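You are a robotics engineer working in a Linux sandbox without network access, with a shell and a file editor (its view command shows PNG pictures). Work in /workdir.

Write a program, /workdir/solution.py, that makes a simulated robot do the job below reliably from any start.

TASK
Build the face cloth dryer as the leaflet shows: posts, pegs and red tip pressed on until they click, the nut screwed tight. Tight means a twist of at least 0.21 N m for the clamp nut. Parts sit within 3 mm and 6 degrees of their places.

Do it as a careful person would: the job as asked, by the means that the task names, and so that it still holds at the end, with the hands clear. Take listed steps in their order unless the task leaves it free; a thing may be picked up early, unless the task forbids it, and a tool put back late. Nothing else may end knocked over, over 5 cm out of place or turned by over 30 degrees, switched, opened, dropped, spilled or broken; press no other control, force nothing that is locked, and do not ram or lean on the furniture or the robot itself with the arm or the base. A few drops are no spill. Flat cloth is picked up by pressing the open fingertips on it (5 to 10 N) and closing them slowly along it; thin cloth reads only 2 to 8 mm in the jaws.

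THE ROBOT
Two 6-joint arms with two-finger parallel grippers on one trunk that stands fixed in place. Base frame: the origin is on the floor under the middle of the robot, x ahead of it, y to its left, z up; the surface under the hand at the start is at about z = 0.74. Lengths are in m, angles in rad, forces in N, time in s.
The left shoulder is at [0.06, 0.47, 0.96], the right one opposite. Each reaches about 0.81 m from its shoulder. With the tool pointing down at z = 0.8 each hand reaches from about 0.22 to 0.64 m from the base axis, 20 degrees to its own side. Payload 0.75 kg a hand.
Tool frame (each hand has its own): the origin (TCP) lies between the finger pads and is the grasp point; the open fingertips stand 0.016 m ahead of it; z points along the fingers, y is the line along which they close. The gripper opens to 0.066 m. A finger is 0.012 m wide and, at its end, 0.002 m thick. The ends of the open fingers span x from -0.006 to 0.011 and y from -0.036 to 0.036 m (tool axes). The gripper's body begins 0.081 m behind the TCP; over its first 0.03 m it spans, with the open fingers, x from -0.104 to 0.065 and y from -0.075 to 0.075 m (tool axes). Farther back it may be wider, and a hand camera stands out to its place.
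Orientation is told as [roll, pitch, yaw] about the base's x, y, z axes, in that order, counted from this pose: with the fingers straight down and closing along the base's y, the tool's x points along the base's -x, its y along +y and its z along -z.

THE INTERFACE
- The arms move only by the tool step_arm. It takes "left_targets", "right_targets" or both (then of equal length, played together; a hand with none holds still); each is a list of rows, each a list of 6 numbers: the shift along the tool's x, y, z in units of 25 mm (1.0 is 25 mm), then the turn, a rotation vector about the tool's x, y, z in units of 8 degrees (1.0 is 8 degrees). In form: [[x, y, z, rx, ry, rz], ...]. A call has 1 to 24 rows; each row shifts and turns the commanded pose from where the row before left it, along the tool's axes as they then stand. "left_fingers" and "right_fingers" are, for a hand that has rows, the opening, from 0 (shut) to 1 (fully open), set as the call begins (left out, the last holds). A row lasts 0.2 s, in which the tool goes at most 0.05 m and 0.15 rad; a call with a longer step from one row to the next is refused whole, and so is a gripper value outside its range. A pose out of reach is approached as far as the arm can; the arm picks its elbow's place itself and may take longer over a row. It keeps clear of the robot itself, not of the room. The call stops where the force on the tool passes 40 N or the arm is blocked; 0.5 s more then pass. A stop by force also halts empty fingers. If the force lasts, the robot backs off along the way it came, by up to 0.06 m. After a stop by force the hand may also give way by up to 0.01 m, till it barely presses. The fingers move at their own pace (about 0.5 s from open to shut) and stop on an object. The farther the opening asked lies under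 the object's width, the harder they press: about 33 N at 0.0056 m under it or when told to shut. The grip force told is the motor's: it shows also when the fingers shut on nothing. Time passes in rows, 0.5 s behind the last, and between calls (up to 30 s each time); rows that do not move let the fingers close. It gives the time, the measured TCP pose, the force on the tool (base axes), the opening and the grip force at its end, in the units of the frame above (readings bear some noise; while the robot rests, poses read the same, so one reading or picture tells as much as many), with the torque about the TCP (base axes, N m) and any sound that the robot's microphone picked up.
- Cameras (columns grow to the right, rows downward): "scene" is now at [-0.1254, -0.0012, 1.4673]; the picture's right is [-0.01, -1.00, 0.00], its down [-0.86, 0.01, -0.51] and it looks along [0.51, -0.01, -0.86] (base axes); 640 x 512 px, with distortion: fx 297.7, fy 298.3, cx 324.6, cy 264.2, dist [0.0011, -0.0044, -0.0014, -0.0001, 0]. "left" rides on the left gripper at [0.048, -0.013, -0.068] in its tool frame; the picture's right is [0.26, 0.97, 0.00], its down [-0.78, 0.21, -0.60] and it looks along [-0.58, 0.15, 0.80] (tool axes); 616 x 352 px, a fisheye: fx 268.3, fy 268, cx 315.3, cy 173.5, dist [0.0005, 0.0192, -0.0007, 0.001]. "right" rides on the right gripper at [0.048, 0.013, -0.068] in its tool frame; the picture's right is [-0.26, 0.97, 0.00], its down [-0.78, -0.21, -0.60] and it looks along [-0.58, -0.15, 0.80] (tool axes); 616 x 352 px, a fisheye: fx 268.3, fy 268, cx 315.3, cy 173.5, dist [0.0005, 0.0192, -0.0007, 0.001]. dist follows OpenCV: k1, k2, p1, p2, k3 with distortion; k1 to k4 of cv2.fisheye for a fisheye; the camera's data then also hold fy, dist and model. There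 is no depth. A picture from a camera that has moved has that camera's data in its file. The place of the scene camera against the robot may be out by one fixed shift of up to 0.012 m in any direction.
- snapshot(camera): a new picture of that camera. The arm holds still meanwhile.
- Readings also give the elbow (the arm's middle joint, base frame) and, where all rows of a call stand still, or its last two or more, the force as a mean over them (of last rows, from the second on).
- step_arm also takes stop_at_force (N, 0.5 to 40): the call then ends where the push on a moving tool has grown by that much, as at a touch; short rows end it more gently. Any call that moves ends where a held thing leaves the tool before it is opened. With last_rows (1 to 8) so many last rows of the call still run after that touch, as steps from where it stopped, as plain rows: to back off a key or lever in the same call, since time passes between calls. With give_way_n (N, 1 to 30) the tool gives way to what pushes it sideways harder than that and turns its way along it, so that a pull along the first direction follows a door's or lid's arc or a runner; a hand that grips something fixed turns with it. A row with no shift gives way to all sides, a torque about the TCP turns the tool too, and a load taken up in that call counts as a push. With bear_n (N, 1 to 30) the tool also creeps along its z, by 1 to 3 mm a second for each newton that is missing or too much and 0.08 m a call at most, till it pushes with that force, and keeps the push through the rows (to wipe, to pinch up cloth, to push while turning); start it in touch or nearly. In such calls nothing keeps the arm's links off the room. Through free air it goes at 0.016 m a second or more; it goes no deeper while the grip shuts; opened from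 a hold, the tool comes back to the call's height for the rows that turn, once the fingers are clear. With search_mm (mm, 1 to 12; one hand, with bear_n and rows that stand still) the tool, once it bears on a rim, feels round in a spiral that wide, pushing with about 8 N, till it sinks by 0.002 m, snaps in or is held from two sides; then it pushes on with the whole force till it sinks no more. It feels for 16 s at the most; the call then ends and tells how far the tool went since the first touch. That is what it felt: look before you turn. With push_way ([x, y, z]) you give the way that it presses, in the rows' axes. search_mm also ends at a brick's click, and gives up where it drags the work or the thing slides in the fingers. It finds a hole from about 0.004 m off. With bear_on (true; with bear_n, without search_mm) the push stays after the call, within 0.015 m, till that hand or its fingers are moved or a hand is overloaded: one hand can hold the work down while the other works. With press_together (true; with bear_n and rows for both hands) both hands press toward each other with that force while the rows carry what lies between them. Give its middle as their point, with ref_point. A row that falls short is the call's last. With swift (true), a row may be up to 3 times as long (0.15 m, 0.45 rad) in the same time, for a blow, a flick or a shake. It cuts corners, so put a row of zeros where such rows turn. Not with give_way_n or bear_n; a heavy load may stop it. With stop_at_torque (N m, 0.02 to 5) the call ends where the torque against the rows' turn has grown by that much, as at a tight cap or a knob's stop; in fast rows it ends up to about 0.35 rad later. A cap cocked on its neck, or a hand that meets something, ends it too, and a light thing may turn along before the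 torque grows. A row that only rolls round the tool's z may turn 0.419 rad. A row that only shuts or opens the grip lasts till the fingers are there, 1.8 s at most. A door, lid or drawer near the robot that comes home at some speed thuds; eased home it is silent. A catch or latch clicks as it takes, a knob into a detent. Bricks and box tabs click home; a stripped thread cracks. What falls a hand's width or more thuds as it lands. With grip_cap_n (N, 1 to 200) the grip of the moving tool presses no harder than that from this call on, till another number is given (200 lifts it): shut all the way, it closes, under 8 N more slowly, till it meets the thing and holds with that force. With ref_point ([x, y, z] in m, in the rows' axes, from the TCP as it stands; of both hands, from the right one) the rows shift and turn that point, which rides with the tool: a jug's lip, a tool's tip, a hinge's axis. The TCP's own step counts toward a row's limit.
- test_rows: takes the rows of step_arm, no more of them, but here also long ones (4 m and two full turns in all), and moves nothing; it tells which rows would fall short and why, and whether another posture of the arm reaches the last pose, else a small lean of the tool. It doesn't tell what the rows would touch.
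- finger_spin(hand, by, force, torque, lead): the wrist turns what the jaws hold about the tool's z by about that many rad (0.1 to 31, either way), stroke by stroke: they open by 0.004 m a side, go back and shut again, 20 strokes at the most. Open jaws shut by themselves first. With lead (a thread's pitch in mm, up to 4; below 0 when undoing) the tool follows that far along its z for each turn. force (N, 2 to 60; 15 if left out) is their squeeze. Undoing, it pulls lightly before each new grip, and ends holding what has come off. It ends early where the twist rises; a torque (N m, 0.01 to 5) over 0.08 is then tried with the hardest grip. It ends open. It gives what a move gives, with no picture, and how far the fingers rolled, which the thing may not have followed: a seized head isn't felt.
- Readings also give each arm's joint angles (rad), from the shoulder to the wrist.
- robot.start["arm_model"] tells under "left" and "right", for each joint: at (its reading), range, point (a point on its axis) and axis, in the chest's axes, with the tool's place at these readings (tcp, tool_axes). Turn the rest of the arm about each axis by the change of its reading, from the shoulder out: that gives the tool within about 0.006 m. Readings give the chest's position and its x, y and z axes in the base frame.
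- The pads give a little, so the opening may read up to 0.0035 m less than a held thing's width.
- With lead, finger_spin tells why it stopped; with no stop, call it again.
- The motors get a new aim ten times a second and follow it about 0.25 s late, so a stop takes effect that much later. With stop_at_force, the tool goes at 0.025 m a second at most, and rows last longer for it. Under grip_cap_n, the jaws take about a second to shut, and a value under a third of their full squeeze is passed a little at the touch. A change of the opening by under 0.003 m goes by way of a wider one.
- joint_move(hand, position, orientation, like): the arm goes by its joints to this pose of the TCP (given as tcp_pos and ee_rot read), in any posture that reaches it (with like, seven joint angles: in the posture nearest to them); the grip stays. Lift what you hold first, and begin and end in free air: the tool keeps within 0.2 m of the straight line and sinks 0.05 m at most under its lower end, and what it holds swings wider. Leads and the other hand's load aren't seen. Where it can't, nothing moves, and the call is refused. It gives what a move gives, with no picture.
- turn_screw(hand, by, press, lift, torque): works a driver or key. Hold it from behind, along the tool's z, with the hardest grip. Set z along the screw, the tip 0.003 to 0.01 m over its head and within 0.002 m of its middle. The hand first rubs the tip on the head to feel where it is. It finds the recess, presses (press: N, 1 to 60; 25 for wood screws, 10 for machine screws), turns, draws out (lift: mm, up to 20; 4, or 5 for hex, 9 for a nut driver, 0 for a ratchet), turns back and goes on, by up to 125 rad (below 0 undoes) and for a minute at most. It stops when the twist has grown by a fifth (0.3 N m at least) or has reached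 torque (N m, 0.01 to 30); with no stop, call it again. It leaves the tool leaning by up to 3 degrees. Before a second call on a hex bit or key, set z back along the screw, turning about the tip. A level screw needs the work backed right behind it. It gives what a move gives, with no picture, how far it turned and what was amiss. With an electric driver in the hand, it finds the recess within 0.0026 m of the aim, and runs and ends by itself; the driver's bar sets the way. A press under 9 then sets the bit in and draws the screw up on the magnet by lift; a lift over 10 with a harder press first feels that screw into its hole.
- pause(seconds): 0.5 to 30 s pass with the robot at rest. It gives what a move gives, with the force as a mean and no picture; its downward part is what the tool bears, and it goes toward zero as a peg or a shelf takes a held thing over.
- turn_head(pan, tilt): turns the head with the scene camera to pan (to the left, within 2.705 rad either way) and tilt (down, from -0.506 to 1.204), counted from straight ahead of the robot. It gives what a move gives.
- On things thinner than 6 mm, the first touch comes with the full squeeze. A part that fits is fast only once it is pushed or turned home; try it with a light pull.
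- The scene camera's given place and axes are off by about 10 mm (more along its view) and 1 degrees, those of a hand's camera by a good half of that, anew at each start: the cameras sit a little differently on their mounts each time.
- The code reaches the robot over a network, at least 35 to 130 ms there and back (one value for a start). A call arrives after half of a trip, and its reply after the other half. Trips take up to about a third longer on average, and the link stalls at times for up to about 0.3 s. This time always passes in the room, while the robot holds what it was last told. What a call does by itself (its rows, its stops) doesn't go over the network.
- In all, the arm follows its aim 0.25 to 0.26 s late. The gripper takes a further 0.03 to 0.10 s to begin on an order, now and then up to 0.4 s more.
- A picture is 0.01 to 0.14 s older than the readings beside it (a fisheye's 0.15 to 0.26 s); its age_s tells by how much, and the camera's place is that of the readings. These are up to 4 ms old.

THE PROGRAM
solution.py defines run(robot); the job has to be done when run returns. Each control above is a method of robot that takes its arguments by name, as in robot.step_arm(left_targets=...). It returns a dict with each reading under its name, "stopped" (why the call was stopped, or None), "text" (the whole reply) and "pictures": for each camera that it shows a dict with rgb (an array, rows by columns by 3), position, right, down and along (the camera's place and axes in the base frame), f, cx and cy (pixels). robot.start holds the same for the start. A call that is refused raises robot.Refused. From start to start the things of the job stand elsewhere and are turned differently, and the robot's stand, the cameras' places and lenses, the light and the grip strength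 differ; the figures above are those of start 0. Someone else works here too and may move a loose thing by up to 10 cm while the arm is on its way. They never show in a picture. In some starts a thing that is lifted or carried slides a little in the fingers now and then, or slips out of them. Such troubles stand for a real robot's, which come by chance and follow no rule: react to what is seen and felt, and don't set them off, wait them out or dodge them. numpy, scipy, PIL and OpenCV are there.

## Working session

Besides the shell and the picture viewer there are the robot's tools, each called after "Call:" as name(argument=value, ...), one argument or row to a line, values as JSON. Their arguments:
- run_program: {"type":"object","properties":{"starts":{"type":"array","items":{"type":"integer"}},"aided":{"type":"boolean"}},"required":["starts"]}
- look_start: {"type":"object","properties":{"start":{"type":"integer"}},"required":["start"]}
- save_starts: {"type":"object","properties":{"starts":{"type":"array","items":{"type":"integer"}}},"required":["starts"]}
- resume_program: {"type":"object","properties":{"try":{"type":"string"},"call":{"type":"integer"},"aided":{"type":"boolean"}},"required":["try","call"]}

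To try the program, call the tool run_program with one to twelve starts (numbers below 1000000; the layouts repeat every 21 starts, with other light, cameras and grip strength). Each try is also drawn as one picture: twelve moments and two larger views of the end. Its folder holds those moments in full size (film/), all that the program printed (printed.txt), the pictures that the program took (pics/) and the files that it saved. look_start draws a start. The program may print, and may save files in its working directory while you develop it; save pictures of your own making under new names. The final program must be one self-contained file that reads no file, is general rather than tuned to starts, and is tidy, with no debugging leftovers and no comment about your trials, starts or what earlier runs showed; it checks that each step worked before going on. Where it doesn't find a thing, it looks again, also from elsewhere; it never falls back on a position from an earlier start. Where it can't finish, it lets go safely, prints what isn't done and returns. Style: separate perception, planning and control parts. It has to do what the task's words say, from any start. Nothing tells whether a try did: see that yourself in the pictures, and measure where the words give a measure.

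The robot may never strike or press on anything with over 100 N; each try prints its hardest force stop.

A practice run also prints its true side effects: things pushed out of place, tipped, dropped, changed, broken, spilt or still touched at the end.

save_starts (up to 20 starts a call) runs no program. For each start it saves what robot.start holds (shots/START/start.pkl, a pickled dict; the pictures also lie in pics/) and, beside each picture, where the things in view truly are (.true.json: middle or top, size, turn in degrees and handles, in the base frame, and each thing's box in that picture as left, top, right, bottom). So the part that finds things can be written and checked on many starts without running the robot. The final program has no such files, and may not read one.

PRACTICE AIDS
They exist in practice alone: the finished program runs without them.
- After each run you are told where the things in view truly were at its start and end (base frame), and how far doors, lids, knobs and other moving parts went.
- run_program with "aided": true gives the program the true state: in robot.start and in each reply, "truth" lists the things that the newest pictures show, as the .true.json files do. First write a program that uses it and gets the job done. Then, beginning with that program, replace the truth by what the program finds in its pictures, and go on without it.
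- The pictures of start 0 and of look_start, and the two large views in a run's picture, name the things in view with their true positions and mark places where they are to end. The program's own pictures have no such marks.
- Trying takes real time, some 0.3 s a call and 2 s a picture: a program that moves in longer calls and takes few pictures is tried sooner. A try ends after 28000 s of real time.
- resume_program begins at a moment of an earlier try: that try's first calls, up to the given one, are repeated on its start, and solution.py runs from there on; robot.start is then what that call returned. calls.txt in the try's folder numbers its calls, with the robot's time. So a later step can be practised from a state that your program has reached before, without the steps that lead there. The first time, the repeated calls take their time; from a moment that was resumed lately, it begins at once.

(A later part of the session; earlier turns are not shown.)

```bash
cd /workdir; cat src/a_geometry.py src/b_kinematics.py
```

```text
from functools import cached_property
from itertools import product

import cv2
import numpy as np
from scipy.linalg import block_diag
from scipy.ndimage import binary_dilation
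from scipy.sparse.csgraph import dijkstra
from scipy.spatial import ConvexHull, cKDTree
from scipy.spatial.transform import Rotation
from scipy.stats import theilslopes

MM = 1e-3
DEG = np.pi / 180
EX, EY, EZ = np.eye(3)


# ======================================================================
# Geometry: rigid frames are 4 x 4 matrices
# ======================================================================

def unit(v):
    v = np.asarray(v, float)
    return v / np.maximum(np.linalg.norm(v, axis=-1, keepdims=True), 1e-12)


def rot(vector):
    """The rotation matrix of a rotation vector."""
    return cv2.Rodrigues(np.asarray(vector, float))[0]


def rotvec(R):
    """The rotation vector of a rotation matrix."""
    axis = np.array([R[2, 1] - R[1, 2], R[0, 2] - R[2, 0], R[1, 0] - R[0, 1]]) / 2
    sine, cosine = np.linalg.norm(axis), (np.trace(R) - 1) / 2
    if sine < 1e-6:
        return axis if cosine > 0 else cv2.Rodrigues(np.ascontiguousarray(R))[0].ravel()
    return axis / sine * np.arctan2(sine, cosine)


def rx(a):
    c, s = np.cos(a), np.sin(a)
    return np.array([[1, 0, 0], [0, c, -s], [0, s, c]])


def ry(a):
    c, s = np.cos(a), np.sin(a)
    return np.array([[c, 0, s], [0, 1, 0], [-s, 0, c]])


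def rz(a):
    c, s = np.cos(a), np.sin(a)
    return np.array([[c, -s, 0], [s, c, 0], [0, 0, 1]])


def frame(R=None, p=None):
    T = np.eye(4)
    if R is not None:
        T[:3, :3] = R
    if p is not None:
        T[:3, 3] = p
    return T


def shift(x=0.0, y=0.0, z=0.0):
    return frame(p=(x, y, z))


def inv(T):
    return frame(T[:3, :3].T, -T[:3, :3].T @ T[:3, 3])


def apply(T, points):
    return np.asarray(points) @ T[:3, :3].T + T[:3, 3]


def apply_each(frames, point):
    return frames[:, :3, :3] @ point + frames[:, :3, 3]


def nudge(T, twist):
    """T shifted by twist[:3] and turned about its own origin by twist[3:], in outer axes."""
    return frame(rot(twist[3:]) @ T[:3, :3], T[:3, 3] + twist[:3])


def offset(A, B):
    """The twist that nudges B onto A."""
    return np.concatenate([A[:3, 3] - B[:3, 3], rotvec(A[:3, :3] @ B[:3, :3].T)])


def raised(T, height):
    return shift(z=height) @ T


def wrap(angle, period=2 * np.pi):
    return (angle + period / 2) % period - period / 2


def heading(v):
    return np.arctan2(v[1], v[0])


def angle_between(a, b):
    return np.arccos(np.clip(unit(a) @ unit(b), -1, 1))


def turn_onto(a, b):
    """The least rotation that takes direction a onto direction b."""
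    axis = np.cross(a, b)
    if np.linalg.norm(axis) < 1e-9:
        axis = np.cross(a, np.eye(3)[np.argmin(np.abs(a))])
    return rot(unit(axis) * angle_between(a, b))


def regular(corners, radius, phase=0.0):
    a = phase + 2 * np.pi * np.arange(corners) / corners
    return radius * np.stack([np.cos(a), np.sin(a)], 1)


def hexagon(across_flats):
    """A hexagon with a flat facing +x."""
    return regular(6, across_flats / np.sqrt(3), np.pi / 6)


def rectangle(x0, x1, y0, y1):
    return np.array([[x0, y0], [x1, y0], [x1, y1], [x0, y1]], float)


def thinned(points, spacing):
    """The points in their order, without those that lie too near an earlier one."""
    tree, free = cKDTree(points), np.ones(len(points), bool)
    kept = []
    for i in range(len(points)):
        if free[i]:
            kept.append(i)
            free[tree.query_ball_point(points[i], spacing)] = False
    return points[kept]


class Shape:
    """A rigid body as convex solids and as samples along its edges. It is built in mm."""

    def __init__(self, spacing=1.5, symmetry=1):
        """symmetry: how many turns about its z look alike; 0 for a round thing."""
        self.spacing, self.symmetry = spacing, symmetry
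        self.corners = []
        self.planes = []
        self._samples = []

    def _add(self, at, centre, tangent, first, second, fillet, kind):
        """kind: 0 an edge between two faces, 1 a hole's rim, 2 and 3 the flanks of a cylinder."""
        centre = np.atleast_2d(centre)
        R = at[:3, :3]
        columns = [apply(at, centre) * MM]
        columns += [np.broadcast_to(v, centre.shape) @ R.T for v in (tangent, first, second)]
        columns += [np.full((len(centre), 1), value) for value in (fillet * MM, kind)]
        self._samples.append(np.hstack(columns))

    def _count(self, length):
        return max(2, int(round(length / self.spacing)))

    def edge(self, a, b, first, second, fillet=0.0, kind=0, at=np.eye(4)):
        a, b, first, second = np.array(a, float), np.array(b, float), unit(first), unit(second)
        n = self._count(np.linalg.norm(b - a))
        along = (np.arange(n)[:, None] + 0.75) / (n + 0.5)
        inward = fillet * (first + second) / (1 + first @ second)
        self._add(at, a + along * (b - a) - inward, unit(b - a), first, second, fillet, kind)

    def solid(self, corners, at=np.eye(4)):
        corners = apply(at, corners) * MM
        self.corners.append(corners)
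        self.planes.append(np.unique(ConvexHull(corners).equations.round(7), axis=0))

    def loft(self, sections, fillet=0.0, rims=(-1, 1), at=np.eye(4)):
        """A bar through level convex anticlockwise polygons, each with its z, from the bottom up."""
        rings = [np.c_[polygon, np.full(len(polygon), z)] for z, polygon in sections]
        sides = [unit(np.cross(np.roll(a, -1, 0) - a, b - a)) for a, b in zip(rings, rings[1:])]
        for a, b, faces in zip(rings, rings[1:], sides):
            for i in range(len(a) if b[0, 2] - a[0, 2] > 3 else 0):
                self.edge(a[i], b[i], faces[i - 1], faces[i], fillet, at=at)
            self.solid(np.vstack([a, b]), at)
        ends = [np.tile(way * EZ, (len(rings[0]), 1)) if way in rims else faces for way, faces in ((-1, sides[0]), (1, sides[-1]))]
        for ring, below, above in zip(rings, ends[:1] + sides, sides + ends[1:]):
            for i in range(len(ring) if below[0] @ above[0] < 0.95 else 0):
                self.edge(ring[i - 1], ring[i], below[i - 1], above[i - 1], fillet, at=at)

    def prism(self, polygon, z0, z1, fillet=0.0, at=np.eye(4)):
        self.loft([(z0, polygon), (z1, polygon)], fillet, at=at)

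    def spigot(self, outline, root, end, lead_in, taper, fillet=0.0):
        """A bar from its root to a tapered end; outline gives its polygon for an inset."""
        way = int(np.sign(end - root))
        self.loft([(root, outline(0)), (end - way * lead_in, outline(0)), (end, outline(taper))][::way], fillet, (way,))

    def block(self, x0, x1, y0, y1, z0, z1):
        self.solid([[*p, z] for p in rectangle(x0, x1, y0, y1) for z in (z0, z1)])

    def circle(self, radius, z, way, fillet=0.0, hole=False, at=np.eye(4)):
        n = max(12, self._count(2 * np.pi * radius))
        out = np.c_[regular(n, 1.0), np.zeros(n)]
        centre = out * (radius - fillet) + EZ * (z - way * fillet)
        self._add(at, centre, np.cross(EZ, out), way * EZ, -out if hole else out, fillet, int(hole))

    def cylinder(self, radius, z0, z1, fillet=0.0, rims=(-1, 1), filled=True, at=np.eye(4)):
        for way in rims:
            self.circle(radius, z1 if way > 0 else z0, way, fillet, at=at)
        n = self._count(z1 - z0)
        axis = EZ * (z0 + (z1 - z0) * (np.arange(n)[:, None] + 0.75) / (n + 0.5))
        for kind in (2, 3):
            self._add(at, axis, EZ, EX, EX, radius, kind)
        if filled:
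            ring = regular(16 if radius < 20 else 28, radius)
            self.solid([[*p, z] for p in ring for z in (z0, z1)], at)

    def opening(self, polygon, z, way=1, at=np.eye(4)):
        """The rim of a polygonal hole in a level face."""
        for a, b in zip(polygon, np.roll(polygon, -1, 0)):
            self.edge([*a, z], [*b, z], way * EZ, [a[1] - b[1], b[0] - a[0], 0], kind=1, at=at)

    def done(self):
        rows = np.vstack(self._samples)
        self.centre, self.tangent, self.first, self.second = (rows[:, i:i + 3] for i in (0, 3, 6, 9))
        self.fillet, self.kind = rows[:, 12], rows[:, 13].astype(int)
        every = np.vstack(self.corners)
        self.low, self.high = every.min(0), every.max(0)
        self.middle = (self.low + self.high) / 2
        self.radius = np.linalg.norm(every - self.middle, axis=1).max()
        self.all_planes = np.vstack(self.planes)
        self.starts = np.cumsum([0] + [len(p) for p in self.planes[:-1]])
        return self

    def skins(self, spacing):
        """For each solid, points about this far apart all over its surface."""
        skins = []
        for corners, planes in zip(self.corners, self.planes):
            points = []
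            for a, b, c in corners[ConvexHull(corners).simplices]:
                n = int(max(np.linalg.norm([b - a, c - b, a - c], axis=1)) / spacing * 2) + 1
                u, v = np.array([(i, j) for i in range(n + 1) for j in range(n + 1 - i)]).T / n
                points.append(a + u[:, None] * (b - a) + v[:, None] * (c - a))
            points = np.vstack(points)
            on_faces = (points @ planes[:, :3].T + planes[:, 3] > -1e-6).sum(1)
            skins.append(thinned(points[np.argsort(-on_faces, kind="stable")], 0.8 * spacing))
        return skins

    @cached_property
    def coarse_skins(self):
        return self.skins(max(3 * MM, self.radius / 7))

    @cached_property
    def probes(self):
        """Points just inside the shape and points well outside it, counted from its middle."""
        rng = np.random.default_rng(0)
        inner = []
        for skin in self.skins(max(2 * MM, self.radius / 20)):
            towards = skin.mean(0) - skin
            skin = skin + unit(towards) * np.minimum(1.5 * MM, np.linalg.norm(towards, axis=1, keepdims=True))
            inner.append(skin[rng.permutation(len(skin))[:max(2, int(2.5 * len(skin) ** 0.5 / len(self.corners) ** 0.3))]])
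        gap = 3.5 * MM + self.radius / 20
        around = rng.uniform(self.low - 2 * gap, self.high + 2 * gap, (4000, 3))
        shell = around[np.abs(self.distance(around) - gap) < 1 * MM][:40]
        return np.vstack(inner) - self.middle, shell - self.middle

    @cached_property
    def rests(self):
        """Rotations in which it may rest: upright first, then on the widest faces of its hull."""
        hull = ConvexHull(np.vstack(self.corners))
        a, b, c = hull.points[hull.simplices].transpose(1, 0, 2)
        downs = [-EZ]
        for i in np.argsort(-np.linalg.norm(np.cross(b - a, c - a), axis=1)):
            if len(downs) < 8 and all(angle_between(hull.equations[i, :3], down) > 0.45 for down in downs):
                downs.append(hull.equations[i, :3])
        return np.array([turn_onto(down, -EZ) for down in downs])

    @cached_property
    def turn_scale(self):
        """For each axis, the turn that moves the far corners by one metre."""
        half = (self.high - self.low) / 2
        return 1 / np.sqrt((half ** 2).sum() - half ** 2)

    @cached_property
    def least_shadow(self):
        x, y, z = np.sort(self.high - self.low)
        return min(x * y, ConvexHull(np.vstack(self.corners)).volume / z * 2)

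    @cached_property
    def copies(self):
        """The turns about its z that leave it looking the same."""
        count = self.symmetry or 24
        return np.array([frame(rz(2 * np.pi * k / count)) for k in range(count)])

    @cached_property
    def lookalikes(self):
        """Changes of pose that hardly change the outline, but do change the edges."""
        if self.symmetry:
            if self.symmetry > 1:
                return [frame(rz(k * np.pi / 9)) for k in range(3)]
            if np.argmax(self.high - self.low) == 0:
                return [shift(z=5 * MM) @ frame(rx(a)) @ shift(z=-5 * MM) for a in (0, -0.7, 0.7)]
        return [np.eye(4)]

    def differs(self, A, B):
        """Whether two poses put the shape in clearly different places."""
        if np.linalg.norm(apply(A, self.middle) - apply(B, self.middle)) > 5 * MM:
            return True
        return (np.linalg.norm(offset(A, B)[3:]) if self.symmetry == 1 else angle_between(A[:3, 2], B[:3, 2])) > 0.4

    def hides(self, points, eye, margin=-0.25 * MM):
        """Which points the solids, grown by the margin, hide from the eye."""
        normals, depth = self.all_planes[:, :3], self.all_planes[:, 3] - margin
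        at_point, at_eye = points @ normals.T + depth, normals @ eye + depth
        slope = at_eye - at_point
        crossing = -at_point / np.where(np.abs(slope) < 1e-12, 1e-12, slope)
        enter = np.maximum.reduceat(np.where(slope < 0, crossing, 0.0), self.starts, axis=1)
        leave = np.minimum.reduceat(np.where(slope >= 0, crossing, 1.0), self.starts, axis=1)
        return (np.maximum(enter, 0) < np.minimum(leave, 1)).any(1)

    def distance(self, points):
        """A lower bound of each point's distance from the solids; below 0 inside."""
        result = np.full(len(points), np.inf)
        for planes in self.planes:
            np.minimum(result, (planes[:, :3] @ points.T + planes[:, 3:]).max(0), out=result)
        return result

    def edges_from(self, eye):
        """All samples as seen from the eye: points, outward ways, and which are seen, on the outline."""
        sight = unit(eye - self.centre)
        faces_a = np.einsum("ij,ij->i", self.first, sight)
        faces_b = np.einsum("ij,ij->i", self.second, sight)
        across = unit(np.cross(self.tangent, sight))
        between = unit(self.first + self.second)
        flank, rim = self.kind >= 2, self.kind == 1
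        side = np.where(flank, 5 - 2 * self.kind, np.sign(np.einsum("ij,ij->i", across, between)))
        outline = flank | ((faces_a > 0) != (faces_b > 0))
        seen = np.where(rim, faces_a > 0.08, flank | (faces_a > 0) | (faces_b > 0))
        outward = np.where((outline & ~rim)[:, None], across * side[:, None], between)
        points = self.centre + outward * self.fillet[:, None]
        return points, np.where(rim[:, None], self.second, outward), seen, outline & ~rim


# ======================================================================
# Kinematics of one arm
# ======================================================================

def _turns(axis, angles):
    """Rotations about a coordinate axis (1 is y, 2 is z), one for each angle."""
    i, j = ((2, 0), (0, 1))[axis - 1]
    R = np.zeros((len(angles), 3, 3))
    R[:, axis, axis] = 1
    R[:, i, i] = R[:, j, j] = np.cos(angles)
    R[:, j, i] = np.sin(angles)
    R[:, i, j] = -R[:, j, i]
    return R


class Chain:
    """Waist, shoulder, elbow, forearm roll, wrist pitch and wrist roll."""

    UPPER = np.array([0.05955, 0.0, 0.3])
    FORE, HAND = 0.2997, 0.1995
    LOW = np.array([-3.05, -1.81, 0.035, -3.05, -1.83, -3.05])
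    HIGH = np.array([3.05, 1.22, 3.10, 3.05, 2.19, 3.05])

    def __init__(self, shoulder):
        self.shoulder = np.array(shoulder, float)

    def links(self, q):
        """Elbows, wrists and tool frames for rows of joint angles."""
        q = np.atleast_2d(q)
        R = _turns(2, q[:, 0]) @ _turns(1, q[:, 1])
        elbow = self.shoulder + R @ self.UPPER
        R = R @ _turns(1, q[:, 2])
        wrist = elbow + R[:, :, 2] * self.FORE
        T = np.tile(np.eye(4), (len(q), 1, 1))
        T[:, :3, :3] = R @ _turns(2, q[:, 3]) @ _turns(1, q[:, 4]) @ _turns(2, q[:, 5])
        T[:, :3, 3] = wrist + T[:, :3, 2] * self.HAND
        return elbow, wrist, T

    def tool(self, q):
        return self.links(q)[2][0]

    def jacobian(self, q):
        """How the tool's twist, in base axes, follows the joints."""
        elbow, wrist, T = (x[0] for x in self.links(q))
        side, fore = rz(q[0])[:, 1], unit(wrist - elbow)
        axes = np.array([EZ, side, side, fore, rot(fore * q[3]) @ side, T[:3, 2]])
        pivots = np.array([self.shoulder, self.shoulder, elbow, wrist, wrist, wrist])
        return np.vstack([np.cross(axes, T[:3, 3] - pivots).T, axes.T])

    def solve(self, T):
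        """Both wrist postures for each tool frame, (n, 2, 6); not a number where out of reach."""
        T = np.reshape(T, (-1, 4, 4))
        way = T[:, :3, 3] - T[:, :3, 2] * self.HAND - self.shoulder
        upper, crook = np.linalg.norm(self.UPPER), np.arctan2(self.UPPER[0], self.UPPER[2])
        cosine = ((way ** 2).sum(1) - upper ** 2 - self.FORE ** 2) / (2 * upper * self.FORE)
        bend = np.where(np.abs(cosine) < 1, np.arccos(np.clip(cosine, -1, 1)), np.nan)
        waist = np.arctan2(way[:, 1], way[:, 0])
        lean = np.arctan2(np.hypot(way[:, 0], way[:, 1]), way[:, 2]) - crook
        lean = lean - np.arctan2(self.FORE * np.sin(bend), upper + self.FORE * np.cos(bend))
        M = (_turns(2, waist) @ _turns(1, lean + bend + crook)).transpose(0, 2, 1) @ T[:, :3, :3]
        postures = [[waist, lean, bend + crook, np.arctan2(s * M[:, 1, 2], s * M[:, 0, 2]),
                     s * np.arccos(np.clip(M[:, 2, 2], -1, 1)), np.arctan2(s * M[:, 2, 1], -s * M[:, 2, 0])]
                    for s in (1, -1)]
        return np.array(postures).transpose(2, 0, 1)

    def nearest(self, T, q):
        """For each tool frame the posture nearest to its q, unwrapped; limits are not heeded."""
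        steps = wrap(self.solve(T) - np.reshape(q, (-1, 1, 6)))
        first = np.abs(steps[:, 0]).sum(1, keepdims=True) <= np.abs(steps[:, 1]).sum(1, keepdims=True)
        return (q + np.where(first, steps[:, 0], steps[:, 1])).reshape(np.shape(T)[:-2] + (6,))
```

```bash
cd /workdir; cat src/c_shapes.py src/g_parts.py
```

```text
# ======================================================================
# Shapes of the parts, of their trays and of the gripper (in mm)
# ======================================================================

def foot_shape(thick=8.7, dome=12, boss=14.87, hole=14.15):
    s = Shape(1.5, symmetry=6)
    s.cylinder(boss, dome, 36, 0.3)
    s.opening(hexagon(hole), 36)
    s.solid([[*p, z] for radius, z in ((85, thick), (22, dome)) for p in regular(20, radius)])
    s.spacing = 4
    s.cylinder(85, 0, thick, 0.5)
    return s.done()


def dish_shape(wall=2.7, floor=5.6, collar=20.2, hole=15.5):
    s = Shape(2, symmetry=0)
    s.cylinder(collar, floor, 18)
    s.circle(hole, 18, 1, hole=True)
    s.spacing = 4
    s.cylinder(70, 0, 18, filled=False)
    s.circle(70 - wall, 18, 1, hole=True)
    s.solid([[*p, z] for p in regular(28, 70) for z in (0, floor)])
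    ring = regular(20, 1.0)
    for a, b in zip(ring, np.roll(ring, -1, 0)):
        s.solid([[*(p * r), z] for p in (a, b) for r in (70.9 - wall, 70) for z in (0, 18)])
    return s.done()


def coupler_shape(flange=4.8, body=13.5, hole=13.4, low=12.3):
    s = Shape(1.2, symmetry=6)
    s.cylinder(18, 0, flange, 0.4)
    s.cylinder(body, flange, 38, 0.4)
    s.opening(hexagon(hole), 38)
    s.opening(hexagon(low), 0, -1)
    return s.done()


def hub_shape(face=20, boss=14, hole=14.3, out=28, long=11.25, wide=10.2):
    s = Shape(1.5, symmetry=6)
    s.cylinder(boss, face, 36)
    s.opening(hexagon(hole), 36)
    for k in range(6):
        s.opening(rectangle(out - long / 2, out + long / 2, -wide / 2, wide / 2), face, at=frame(rz(k * np.pi / 3)))
    s.spacing = 2.5
    s.cylinder(42, 0, face)
    return s.done()


def cover_shape(disc=2.7, cap=18.3, hole=4.5):
    s = Shape(1.5, symmetry=0)
    s.cylinder(cap, disc, 16)
    s.circle(hole, 16, 1, hole=True)
    s.spacing = 2.5
    s.cylinder(40, 0, disc)
    return s.done()


def nut_shape(r=15.5, h=13.2, hole=4.2, collar=9.75, under=3.6, sink=4.8):
    s = Shape(1.2, symmetry=0)
    s.cylinder(r, under, h)
    s.cylinder(collar, 0, under, rims=(-1,))
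    s.circle(hole, h, 1, hole=True)
    s.circle(sink, 0, -1, hole=True)
    return s.done()


def tip_shape(r=8.5, h=15.4, f=0.2, sink=4.7):
    s = Shape(1.0, symmetry=0)
    s.cylinder(r, 0, h, f)
    s.circle(sink, 0, -1, hole=True)
    return s.done()


def arm_shape(h=9.7, w=8.6, tw=9.75, tl=10.85, td=15.9, pr=3.3, ph=10.9, px=94.4, end=99.8, start=5.2, f=0.2, c=1.0, t=1.0, pf=0.7):
    s = Shape(1.2)
    s.spigot(lambda inset: rectangle(inset - tl / 2, tl / 2 - inset, inset - tw / 2, tw / 2 - inset), 0, -td, c, t)
    s.cylinder(pr, h, h + ph, pf, rims=(1,), at=shift(px))
    s.spacing = 2.5
    s.prism(rectangle(-start, end, -w / 2, w / 2), 0, h, f)
    return s.done()


def peg_shape(xb=15.9, top=27.9, L=63.6, w=10.3, jo=4.5, ji=0.2, to=7.8, ti=5.1, mi=2.0, mo=6.15, ch=13.7, r=7.5, f=0.1, sink=3.9):
    s = Shape(1.3)
    s.cylinder(r, 0, ch, f)
    s.circle(sink, 0, -1, hole=True)
    s.block(6, xb - 4, -3, 3, 2, ch - 2)
    s.spacing = 1.8
    for side in (1, -1):
        sections = ((top - L, ji, jo), (top - L / 2, mi, mo), (top, ti, to))
        s.loft([(z, rectangle(*sorted([side * a, side * b]), -w / 2, w / 2)) for z, a, b in sections], at=shift(xb))
    return s.done()


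def short_post_shape(lb=22, lt=16, ab=14, at=12, body=19, c=1.5, t=1.5, L=133):
    s = Shape(1.5, symmetry=6)
    s.spigot(lambda inset: hexagon(ab - 2 * inset), lb, 0, c, t)
    s.spigot(lambda inset: hexagon(at - 2 * inset), L - lt, L, c, t)
    s.spacing = 2.5
    s.prism(hexagon(body), lb, L - lt)
    return s.done()


def threaded_post_shape(lb=16, ab=13, zh=91.6, zt=126, af=14, r=3.9, body=19, c=1.4, t=1.4, L=162):
    s = Shape(1.5, symmetry=6)
    s.spigot(lambda inset: hexagon(ab - 2 * inset), lb, 0, c, t)
    s.spigot(lambda inset: hexagon(af - 2 * inset), zh, zt, c, t)
    s.cylinder(r, zt, L, 1, rims=(1,))
    s.spacing = 2.5
    s.prism(hexagon(body), lb, zh)
    return s.done()


def rack_shape():
    s = Shape(3)
    for k in range(6):
        for y in (0, -186):
            s.prism(rectangle(-9.85, 9.85, -9.85, 9.85), 0, 15, at=shift(52 * k, y))
            s.opening(rectangle(-5.7, 5.7, -5.7, 5.7), 15, at=shift(52 * k, y))
        s.prism(rectangle(-7.8, 7.8, -2.8, 2.8), 0, 15, at=shift(52 * k, -85))
    s.spacing = 5
    s.prism(rectangle(-29, 288, -243.8, 23.9), -8, 0)
    return s.done()


def board_shape(x0=114, x1=205, y0=234.3, y1=34.8, half=11.8, high=15):
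    s = Shape(3)
    for y in (0, -60):
        s.prism(rectangle(-half, half, -half, half), 0, high, at=shift(0, y))
    s.spacing = 5
    s.prism(rectangle(-x0, x1, -y0, y1), -8, 0)
    return s.done()


def leaflet_shape(half=210.5, high=260, ridge=148, deep=175):
    """A card folded like a tent, with the middle of its front's lower edge at the origin."""
    s = Shape(6)
    s.prism(np.array([[0, 0], [deep, 0], [ridge, high]]), -half, half, at=frame(rx(np.pi / 2)))
    return s.done()


def slab_shape(*bounds):
    s = Shape(10)
    s.prism(rectangle(*bounds[:4]), *bounds[4:])
    return s.done()


def palm_shape():
    """All of the gripper behind the fingers: rail, camera, body and motor."""
    s = Shape(10)
    s.prism(rectangle(-30, 22, -77, 77), -100, -73)
    s.block(20, 62, -23, 23, -93, -68)
    s.block(-40, 30, -32, 32, -200, -100)
    s.block(-115, -36, -24, 24, -142, -95)
    return s.done()


def finger_shape(zt=16.6, a0=-1.6, a1=8.3, a2=0.07, a3=1.4, d0=-19.2, d1=17.6, d2=5, d3=22.8):
    """The finger on the tool's +y side, with its tip's inner face at y = 0."""
    s = Shape(1.0)
    s.loft([(-31, rectangle(d0, d1, d2, d3)), (zt, rectangle(a0, a1, a2, a3))], rims=(1,))
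    s.solid([[x, y, z] for z, xs, ys in ((-31, (-19.3, 17), (5, 22.8)), (-55, (-28, 20), (7, 29)),
                                         (-73, (-25, 20), (5, 32))) for x in xs for y in ys])
    bump = np.vstack([regular(12, 10.0) + [19, -48], [[17, -30]]])
    s.solid([[x, y, z] for x, z in bump for y in (6, 23 if z > -35 else 27.5)])
    return s.done()


FINGER = finger_shape()
FINGER_SKINS = FINGER.skins(3 * MM)
PALM = palm_shape()
LINK = slab_shape(-40, 40, -40, 40, -30, 330)


def finger_frames(opening):
    return shift(y=opening / 2), shift(y=-opening / 2) @ np.diag([1.0, -1, 1, 1])


# ======================================================================
# Planning: the parts, how they are held and where they go
# ======================================================================

def pinch(centre, closing, width, tilts, depths, lever=0.0):
    """Grasps that close on a spot, with the tool tilted about the closing line from pointing down.

    Depths tell how far the fingertips reach past the spot, in mm. The lever tells, in mm, how far a
    push along the joint's axis passes the grip; it is None where the grip is unfit for joining.
    """
    down = -EZ if abs(closing[2]) < 0.5 else EX
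    grasps = []
    for tilt, depth, flip in product(tilts, depths, (1, -1)):
        z, y = rot(np.multiply(closing, tilt * DEG)) @ down, np.multiply(closing, flip)
        pose = frame(np.c_[np.cross(y, z), y, z], np.multiply(centre, MM)) @ shift(*(EZ * depth * MM - FINGERTIP))
        flaw = np.inf if lever is None else lever / 30 + 0.25 * (1 + z[2])
        grasps.append((pose, width * MM, 0.5 * ramp(depth, 5, 0) ** 2, flaw))
    return grasps


def round_pinch(height, width, depths, turns=1):
    return [grasp for k in range(turns) for grasp in
            pinch((0, 0, height), rz(k * np.pi / 3 / turns) @ EY, width, (0, 10, 20, 30, 40, 50, 60), depths)]


ALL_ROUND = range(0, 360, 15)


def arm_grasps():
    grasps = pinch((1, 0, 5), EY, 8.6, ALL_ROUND, (1, 3.5), lever=1)
    for x in (18, 32, 46, 60, 74, 84):
        grasps += pinch((x, 0, 5), EY, 8.6, ALL_ROUND, (1, 3.5), lever=None)
        grasps += pinch((x, 0, 5), EZ, 9.9, ALL_ROUND, (1, 3), lever=x if x < 40 else None)
    return grasps + pinch((0, 0, -8), EY, 9.6, ALL_ROUND, (1, 3.5), lever=None) + \
        pinch((0, 0, -9), EX, 11.1, ALL_ROUND, (1, 3.5), lever=None)


def peg_grasps():
    grasps = pinch((0, 0, 8), EY, 14.9, ALL_ROUND, (1, 4), lever=0) + pinch((7.6, 0, 8), EX, 30.3, ALL_ROUND, (1, 4), lever=3)
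    for z, thick in ((-27, 9.8), (-16, 11)):
        grasps += pinch((16, 0, z), EX, thick, ALL_ROUND, (1, 4), lever=None)
        grasps += pinch((16, 0, z), EY, 10.4, ALL_ROUND, (1, 4), lever=None)
    return grasps + pinch((16, 0, 22), EX, 15, ALL_ROUND, (1, 4), lever=None)


def post_grasps(heights):
    return [grasp for z in heights for grasp in pinch((0, 0, z), EX, 19, range(0, 105, 15), (7,), lever=z / 15)]


class Kind:
    """A sort of part. It meets its counterpart at `entry` over its seat and is clear of it at `clear`."""

    GAP = 4.5 * MM

    def __init__(self, shape, colour, grasps, entry=0.0, clear=None, clicks=False, stands=True):
        self.shape, self.colour, self.clicks, self.stands = shape, colour, clicks, stands
        self.entry, self.clear = entry * MM, (clear or entry) * MM
        self.cloud = Cloud(np.vstack(shape.skins(max(2.5 * MM, shape.radius / 14))), 0.0)
        poses, widths, weakness, flaws = (np.array(column) for column in zip(*grasps))
        itself = [Body("", shape, pose=np.eye(4))]
        fits = gripper_room(poses, widths + 2 * MM, itself) > -0.5 * MM
        for back in (0, 0.012, 0.03):
            fits &= gripper_room(poses @ shift(z=-back), widths + 2 * self.GAP, itself) > 2 * MM
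        self.grips, self.widths, self.weakness, self.flaws = poses[fits], widths[fits], weakness[fits], flaws[fits]
        self.partners = {}

    def flaw_of(self, grip):
        """The flaw of the listed grip that is most like this one."""
        grips = (self.shape.copies[:, None] @ self.grips).reshape(-1, 4, 4)
        apart = np.linalg.norm(apply_each(grips, FINGERTIP) - apply(grip, FINGERTIP), axis=1) / 0.03
        return self.flaws[np.argmin(apart + np.linalg.norm(grips[:, :3, :3] - grip[:3, :3], axis=(1, 2))) % len(self.grips)]


class Part(Body):
    def __init__(self, name, kind):
        super().__init__(name, kind.shape, kind.colour)
        self.kind = kind
        self.parent = self.seat = None
        self.failures = 0


def make_parts():
    """The parts by name."""
    kinds = {
        "foot": Kind(foot_shape(), "dark", round_pinch(24, 29.2, (8,), 4)),
        "dish": Kind(dish_shape(), "teal", round_pinch(13, 40.6, (2, 4.5)), 24),
        "short post": Kind(short_post_shape(), None, post_grasps((50, 75, 100)), 22, clicks=True, stands=False),
        "coupler": Kind(coupler_shape(), "teal", round_pinch(22, 26.8, (7,), 4), 16),
        "threaded post": Kind(threaded_post_shape(), None, post_grasps((40, 62, 84)), 16, clicks=True, stands=False),
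        "hub": Kind(hub_shape(), "white", round_pinch(29, 28, (3, 6), 4), 34.4, 70.4),
        "arm": Kind(arm_shape(), "teal", arm_grasps(), 15.9, stands=False),
        "cover": Kind(cover_shape(), "white", round_pinch(10, 36.4, (2.5, 5)), 27, 40.5),
        "nut": Kind(nut_shape(), "dark", round_pinch(8.5, 31, (1.5, 4)), 24.5),
        "red tip": Kind(tip_shape(), "red", round_pinch(9, 17, (2, 5)), 10, clicks=True),
        "peg": Kind(peg_shape(), "yellow", peg_grasps(), 10.9, clicks=True, stands=False),
    }
    return {name: [Part(name, kind) for _ in range(6 if name in ("arm", "peg") else 1)] for name, kind in kinds.items()}


# The leaflet's steps: each part, the part that it goes on, and its seats there.
STEPS = [
    ("dish", "foot", [shift(z=12 * MM)]),
    ("short post", "foot", [shift(z=14 * MM)]),
    ("coupler", "short post", [shift(z=117 * MM)]),
    ("threaded post", "coupler", [shift(z=22 * MM)]),
    ("hub", "threaded post", [shift(z=91.6 * MM)]),
    ("arm", "hub", [frame(rz(k * np.pi / 3)) @ shift(28 * MM, 0, 20 * MM) for k in range(6)]),
    ("cover", "threaded post", [shift(z=121.5 * MM)]),
    ("nut", "threaded post", [shift(z=137.5 * MM)]),
    ("red tip", "threaded post", [shift(z=152 * MM)]),
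    ("peg", "arm", [shift(94.4 * MM, 0, 9.7 * MM)]),
]
```

```bash
cd /workdir; cat src/h_planner.py
```

```text
# ======================================================================
# Planning: grasps, routes, places and viewpoints
# ======================================================================

class Trouble(Exception):
    """A step did not go as planned."""


class Slipped(Trouble):
    def __init__(self, hand):
        super().__init__(f"the {hand.load.name} slipped out of the {hand.name} hand")


class World:
    """What is known of the table and of the things on it."""

    def __init__(self, hands):
        self.hands, self.parts = hands, make_parts()
        self.height, self.front_edge = 0.74, 0.25
        self.stand = Body("robot's stand", slab_shape(-300, 190, -700, 700, -300, 0), pose=shift(z=0.85))
        self.table = Body("table", slab_shape(0, 900, -900, 900, -60, 0), pose=shift(self.front_edge, 0, self.height))
        self.board, self.rack = Body("board", board_shape(), "wood"), Body("rack", rack_shape(), "wood")
        self.leaflet = Body("leaflet", leaflet_shape(), "white")
        self.foot = self.parts["foot"][0]

    def things(self, *without):
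        """All that has a known place, but for the robot and the bare table."""
        every = [self.board, self.rack, self.leaflet] + [part for parts in self.parts.values() for part in parts]
        return [body for body in every if body.pose is not None and body not in without]

    def obstacles(self, *without):
        return [self.table, self.stand] + self.things(*without)

    def built(self):
        return [self.foot] + [part for parts in self.parts.values() for part in parts if part.parent]

    def loose(self, *without):
        return [body for body in self.things(self.foot, *without) if isinstance(body, Part) and not body.parent]


class Choices:
    """For each grip of a kind, the cheapest way to take it up or to set it down with one hand."""

    def __init__(self, hand, poses, costs, postures, gaps):
        """costs, postures and gaps have a row for each pose of the part and a column for each grip."""
        self.hand, self.which = hand, costs.argmin(0)
        column = np.arange(costs.shape[1])
        self.poses, self.costs = poses[self.which], costs[self.which, column]
        self.postures, self.gaps = postures[self.which, column], gaps[self.which, column]


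class Planner:
    HOVER, LIFT, BACK = 55 * MM, 35 * MM, 35 * MM
    HANDOVER, REGRASP = 0.9, 1.2

    def __init__(self, world, rng):
        self.world, self.rng = world, rng

    def _choices(self, hand, poses, grips, widths, lift, back, rate):
        """Rate all reachable pairs of pose and grip, with the fingers well apart or, failing that, less."""
        tools = (poses[:, None] @ grips).reshape(-1, 4, 4)
        widths = np.tile(widths, len(poses))
        postures, strain = hand.postures(tools, raised(tools, lift), tools @ shift(z=-back))
        live = np.flatnonzero(np.isfinite(strain) & (apply_each(tools, EZ * -0.14)[:, 2] > self.world.height + 0.04))
        live = live[hand.link_room(postures[live], self.world.obstacles(*self.world.loose()), 5 * MM) > 0]
        costs, gaps = np.full(len(tools), np.inf), np.zeros(len(tools))
        for gap, extra in ((Kind.GAP, 0.0), (2.3 * MM, 0.5)):
            cost = strain[live] + extra + rate(tools[live], widths[live], gap)
            better = cost < costs[live]
            costs[live[better]], gaps[live[better]] = cost[better], gap
            live = live[cost > strain[live] + 0.5]
        shape = (len(poses), len(grips))
        return Choices(hand, poses, costs.reshape(shape), postures.reshape(*shape, 6), gaps.reshape(shape))

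    @staticmethod
    def _rate(checks):
        """Add up penalties for lack of room. Each check: tools, openings, obstacles, least and ample room."""
        cost = np.zeros(len(checks[0][0]))
        for tools, openings, obstacles, least, ample, weight in checks:
            live = np.flatnonzero(np.isfinite(cost))
            room = gripper_room(tools[live], openings[live], obstacles, ample)
            cost[live] += np.where(room > least, weight * ramp(room, ample, least) ** 2, np.inf)
        return cost

    def pickings(self, hand, part, pose=None):
        """The ways to pick the part up from where it lies, or from another pose."""
        kind, pose = part.kind, part.pose if pose is None else pose
        loose = self.world.loose(part)
        firm = self.world.obstacles(part, *loose)

        def rate(tools, widths, gap):
            wide = widths + 2 * gap
            return self._rate([(tools, wide, firm, 0.6 * MM, 1.2 * MM, 0.2), (tools, widths, firm, 0.4 * MM, 0.5 * MM, 0),
                               (tools @ shift(z=-5 * MM), wide, firm, 0.6 * MM, 4 * MM, 1),
                               (tools, wide, loose, -3 * MM, 3 * MM, 3), (tools, widths, loose, -3 * MM, 1 * MM, 2)] +
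                              [(trip, wide, firm + loose, -1 * MM, 4 * MM, 1) for trip in
                               (tools @ shift(z=-15 * MM), tools @ shift(z=-30 * MM), raised(tools, 15 * MM))] +
                              [(trip, wide, firm + loose, 4 * MM, 10 * MM, 0.5) for trip in
                               (tools @ shift(z=-self.HOVER), raised(tools, self.LIFT))])

        choices = self._choices(hand, pose @ kind.shape.copies, kind.grips, kind.widths, self.LIFT, self.HOVER, rate)
        under_another = kind.cloud.room(raised(pose, 6 * MM)[None], loose, 0.0)[0] < -1.5 * MM
        choices.costs += kind.weakness + 2.0 * under_another
        return choices

    def placings(self, hand, part, goals, joining, held=False):
        """The ways to join the part, or to put it down, at any of the goals; for the grip in hand or for all."""
        kind, obstacles = part.kind, self.world.obstacles(part)
        if held:
            grips, widths, flaws = hand.grip[None], np.array([hand.width]), np.array([kind.flaw_of(hand.grip)])
        else:
            grips, widths, flaws = kind.grips, kind.widths, kind.flaws + 0.5 * kind.weakness
        flaws = flaws if joining else np.zeros(len(grips))
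        lift = kind.clear + 22 * MM if joining else self.LIFT
        least, ample = (1.5 * MM, 6 * MM) if joining else (-1 * MM, 0)

        def rate(tools, widths, gap):
            wide = widths + 2 * gap
            return self._rate([(tools, wide, obstacles, least, ample, 0.6)] +
                              [(trip, wide, obstacles, 2 * MM, 6 * MM, 0.4) for trip in
                               (tools @ shift(z=-15 * MM), raised(tools, lift / 2))] +
                              [(trip, wide, obstacles, 4 * MM, 10 * MM, 0.4) for trip in
                               (tools @ shift(z=-self.BACK), raised(tools, lift))])

        poses = (np.array(goals)[:, None] @ kind.shape.copies).reshape(-1, 4, 4)
        usable = np.where(np.isfinite(flaws)[:, None, None], grips, np.nan)
        choices = self._choices(hand, poses, usable, widths, lift, self.BACK, rate)
        choices.costs += flaws
        choices.which //= len(kind.shape.copies)
        return choices

    @staticmethod
    def partners(kind, grip, width):
        """For each grip of the kind, the cost of sharing the part with this one, and the best copy of it."""
        grips = (kind.shape.copies[:, None] @ kind.grips).reshape(-1, 4, 4)
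        wide = np.tile(kind.widths + 2 * kind.GAP, len(kind.shape.copies))
        cost = np.where(grips[:, :3, 2] @ grip[:3, 2] < 0.5, 0.0, np.inf)
        for mine, theirs in ((0, 0), (0, 0.025), (0.025, 0)):
            live = np.flatnonzero(np.isfinite(cost))
            room = gripper_room(grips[live] @ shift(z=-theirs), wide[live],
                                gripper_bodies(grip @ shift(z=-mine), width + 2 * kind.GAP), 12 * MM)
            cost[live] = np.maximum(cost[live], np.where(room > 4 * MM, 0.6 * ramp(room, 12 * MM, 4 * MM), np.inf))
        cost = cost.reshape(-1, len(kind.grips))
        return cost.min(0), cost.argmin(0)

    def prospects(self, part, goals):
        """For each hand and grip, the cost of joining the part with at most 0, 1 and 2 handovers on the way."""
        kind, hands = part.kind, self.world.hands
        levels = [{hand: self.placings(hand, part, goals, joining=True).costs for hand in hands}]
        for _ in range(0 if kind.stands else 2):
            level = {hand: costs.copy() for hand, costs in levels[-1].items()}
            for hand in hands:
                onward = levels[-1][hand.other] + kind.weakness
                for i in varied(kind.grips, onward, 14):
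                    if i not in kind.partners:
                        kind.partners[i] = self.partners(kind, kind.grips[i], kind.widths[i])[0]
                    np.minimum(level[hand], self.HANDOVER + kind.partners[i] + onward[i], out=level[hand])
            levels.append(level)
        return levels

    def best_pick(self, parts, onward, poses=None):
        """Of all parts, hands and grips the cheapest, counting the way onward: cost, part, choices, grip."""
        options = [(np.inf, None, None, None)]
        for part, pose in zip(parts, poses or [None] * len(parts)):
            for hand in self.world.hands:
                if np.isfinite(onward[hand]).any():
                    choices = self.pickings(hand, part, pose)
                    total = choices.costs + onward[hand] + part.failures * self.rng.random(len(onward[hand])) * 0.5
                    options.append((total.min() + 0.3 * part.failures, part, choices, total.argmin()))
        return min(options, key=lambda option: option[0])

    def spots(self, part, rate, count, keep_off=()):
        """Poses in which the part would rest in free places, best first by the rating of these places."""
        world, shape = self.world, part.shape
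        places = grid([world.front_edge + shape.radius + 0.015, -0.6, 0], [0.72, 0.45, 0], 0.015).reshape(-1, 3)
        on_board = apply(inv(world.board.pose), places)[:, :2]
        inset = np.minimum(on_board - world.board.shape.low[:2], world.board.shape.high[:2] - on_board).min(1)
        places[:, 2] = np.where(inset > 0, world.board.pose[2, 3], world.height)
        room = np.abs(inset) + 0.02
        for body in world.things(part, world.board) + list(keep_off):
            for height in (4 * MM, 12 * MM):
                room = np.minimum(room, body.shape.distance(apply(inv(body.pose), places + EZ * height)))
        spare = room - shape.radius
        score = np.where(spare > 0.012, rate(places) + ramp(spare, 0.045, 0.012), np.inf)
        lying = shape.rests[:1] if part.kind.stands else shape.rests[1:3]
        turns = [rz(yaw) @ R for R in lying for yaw in np.arange(0, 2 * np.pi, 0.7 if shape.symmetry == 1 else 7)]
        spots = []
        while len(spots) < count and np.isfinite(score.min()):
            place = places[score.argmin()]
            score[np.linalg.norm(places - place, axis=1) < 0.04] = np.inf
            drops = [((np.vstack(shape.corners) - shape.middle) @ R[2]).min() for R in turns]
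            spots.append([frame(R, place - EZ * drop) @ shift(*-shape.middle) for R, drop in zip(turns, drops)])
        return spots

    def meeting(self, giver, grip, count=8000):
        """Postures of both hands for a handover to this grip, or None."""
        world, taker, part = self.world, giver.other, giver.load
        poses = np.tile(np.eye(4), (count, 1, 1))
        poses[:, :3, :3] = Rotation.random(count, self.rng).as_matrix()
        poses[:, :3, 3] = self.rng.uniform([world.front_edge + 0.1, -0.25, world.height + 0.1],
                                           [world.front_edge + 0.28, 0.25, world.height + 0.45], (count, 3))
        poses = poses @ shift(*-part.shape.middle)
        mine, theirs = poses @ giver.grip, poses @ grip
        (given, cost), (taken, strain) = (hand.postures(tools, tools @ shift(z=-self.HOVER))
                                          for hand, tools in ((giver, mine), (taker, theirs)))
        cost = cost + strain + 1.5 * poses[:, 2, 3] + 0.05 * np.abs(given - giver.joints).max(1)
        best = np.argsort(np.nan_to_num(cost, nan=np.inf))[:min(300, np.isfinite(cost).sum())]
        obstacles = world.obstacles(part)
        for hand, q in ((giver, given), (taker, taken)):
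            best = best[hand.room(q[best], obstacles, 31 * MM) > 30 * MM]
        for i in best:
            if min(giver.link_room(given[i], taker.bodies(taken[i]), 0.02)[0],
                   taker.link_room(taken[i], giver.bodies(given[i]), 0.02)[0]) > 0.01:
                return given[i], taken[i]
        return None

    def views(self, hand, targets, distances, elevations, obstacles, margin):
        """Random free postures, one try for each target, from which the camera looks at it; and their strain."""
        count, mount = len(targets), hand.rig.mount
        bearing = np.arctan2(*(targets - hand.shoulder)[:, 1::-1].T)
        angles = self.rng.uniform([-1.3, -1.7, -np.pi], [1.3, 0.5, np.pi], (count, 3)) + bearing[:, None] * EX
        tools = np.tile(np.eye(4), (count, 1, 1))
        tools[:, :3, :3] = Rotation.from_euler("ZYZ", angles + [0, np.pi, 0]).as_matrix()
        sight = tools[:, :3, :3] @ mount[:3, :3] @ unit([0, -0.2, 1])
        eyes = targets - sight * self.rng.uniform(*distances, (count, 1))
        tools[:, :3, 3] = eyes - tools[:, :3, :3] @ mount[:3, 3]
        steep = np.arcsin(-sight[:, 2]) / DEG
        postures, strain = hand.postures(tools[(steep > elevations[0]) & (steep < elevations[1])])
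        postures, strain = postures[np.isfinite(strain)], strain[np.isfinite(strain)]
        free = hand.room(postures, obstacles, margin + MM) > margin
        return postures[free], strain[free]

    def best_view(self, hand, points, blockers, obstacles, elevations=(15, 60), unlike=()):
        """A posture from which the camera sees most of these points, across the sights from other eyes; or None."""
        middle = points.mean(0)
        near = 0.1 + np.ptp(points, axis=0).max() / 3
        postures, strain = self.views(hand, np.tile(middle, (1200, 1)), (near, near + 0.1), elevations, obstacles, 22 * MM)
        eyes = (hand.tools(postures) @ hand.rig.mount)[:, :3, 3]
        cost = 0.4 * strain + 0.12 * np.abs(postures - hand.joints).max(1) + 4 * np.linalg.norm(eyes - middle, axis=1)
        for eye in unlike:
            cost += 0.8 * (unit(eyes - middle) @ unit(eye - middle)) ** 2
        best = np.argsort(cost)[:40]
        hidden = np.array([hidden_share(points, eyes[i], blockers) for i in best])
        return postures[best[np.argmin(cost[best] + 2 * hidden)]] if len(best) else None

    def survey_views(self, hands, lenses, cells, count, obstacles):
        """For each hand a round of varied postures; together they see each cell from several sides."""
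        options = []
        for hand in hands:
            targets = cells[self.rng.integers(len(cells), size=1500)]
            postures, strain = self.views(hand, targets, (0.2, 0.33), (42, 80), obstacles, 30 * MM)
            for q, cost, camera in list(zip(postures, strain, hand.tools(postures) @ hand.rig.mount))[:250]:
                seen, lens = apply(inv(camera), cells), lenses[hand]
                sharp = np.minimum(1, (0.26 / np.linalg.norm(seen, axis=1)) ** 2.5)
                options.append((hand, q, cost, camera, lens.lookup(lens.clear, lens.pixels(seen)) * sharp))
        rounds, covering = {hand: [] for hand in hands}, np.zeros(len(cells))
        if not options:
            return rounds
        sights, turns = np.array([o[4] for o in options]), np.array([o[3][:3, :3] for o in options])
        appeal = np.exp(-0.4 * np.array([o[2] for o in options]))
        for _ in range(count):
            best = np.argmax(appeal * (np.exp(-covering / 1.5) * (1 - np.exp(-sights / 1.5))).sum(1))
            hand, q = options[best][:2]
            rounds[hand].append(q)
            covering += sights[best]
            alike = ramp((turns * turns[best]).sum((1, 2)), 1.8, 3)
            appeal *= np.where([o[0] is hand for o in options], 0.9 - 0.45 * alike, 1)
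        return {hand: shortest_round(hand.joints, postures) for hand, postures in rounds.items()}

    def foot_site(self):
        """Where the foot should stand: one hand must reach straight down onto the nut, and the other come near."""
        world = self.world
        left, right = world.board.middle[1], world.rack.middle[1]
        places = grid([world.front_edge + 0.06, right, 0], [0.65, left, 0], 4 * MM).reshape(-1, 3) + EZ * world.height
        places = np.vstack([places, world.foot.pose[:3, 3]])
        reach = np.sort([np.linalg.norm((places - hand.shoulder)[:, :2], axis=1) for hand in world.hands], 0)
        cost = 12 * np.maximum(reach[0] - 0.485, 0) + 150 * np.maximum(reach[0] - 0.51, 0) + 4 * reach[1]
        cost += 25 * np.maximum(world.front_edge + 0.09 - places[:, 0], 0)
        for board in (world.board, world.rack):
            beside = np.abs(apply(inv(board.pose), places) - board.shape.middle) - (board.shape.high - board.shape.middle)
            cost += np.where(np.linalg.norm(np.maximum(beside[:, :2], 0), axis=1) > 0.093, 0, 50)
        cost[-1] -= 0.3
        return places[cost.argmin()]


def varied(grips, costs, count):
    """The indices of some cheap grips that differ from each other."""
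    costs, chosen = costs.copy(), []
    while len(chosen) < count and np.isfinite(costs.min()):
        i = costs.argmin()
        chosen.append(i)
        apart = np.linalg.norm(grips[:, :3, 2] - grips[i, :3, 2], axis=1) + np.linalg.norm(grips[:, :3, 3] - grips[i, :3, 3], axis=1) / 0.04
        costs += 0.3 * ramp(apart, 0.9, 0.2)
        costs[i] = np.inf
    return chosen


def shortest_round(start, postures):
    """The postures in an order that keeps the way from the start short."""
    ordered, left = [start], list(postures)
    while left:
        ordered.append(left.pop(int(np.argmin([np.abs(q - ordered[-1]).max() for q in left]))))
    return ordered[1:]


def hidden_share(points, eye, blockers):
    hidden = np.zeros(len(points), bool)
    for body in blockers:
        back = inv(body.pose)
        hidden |= body.shape.hides(apply(back, points), apply(back, eye))
    return hidden.mean()
```

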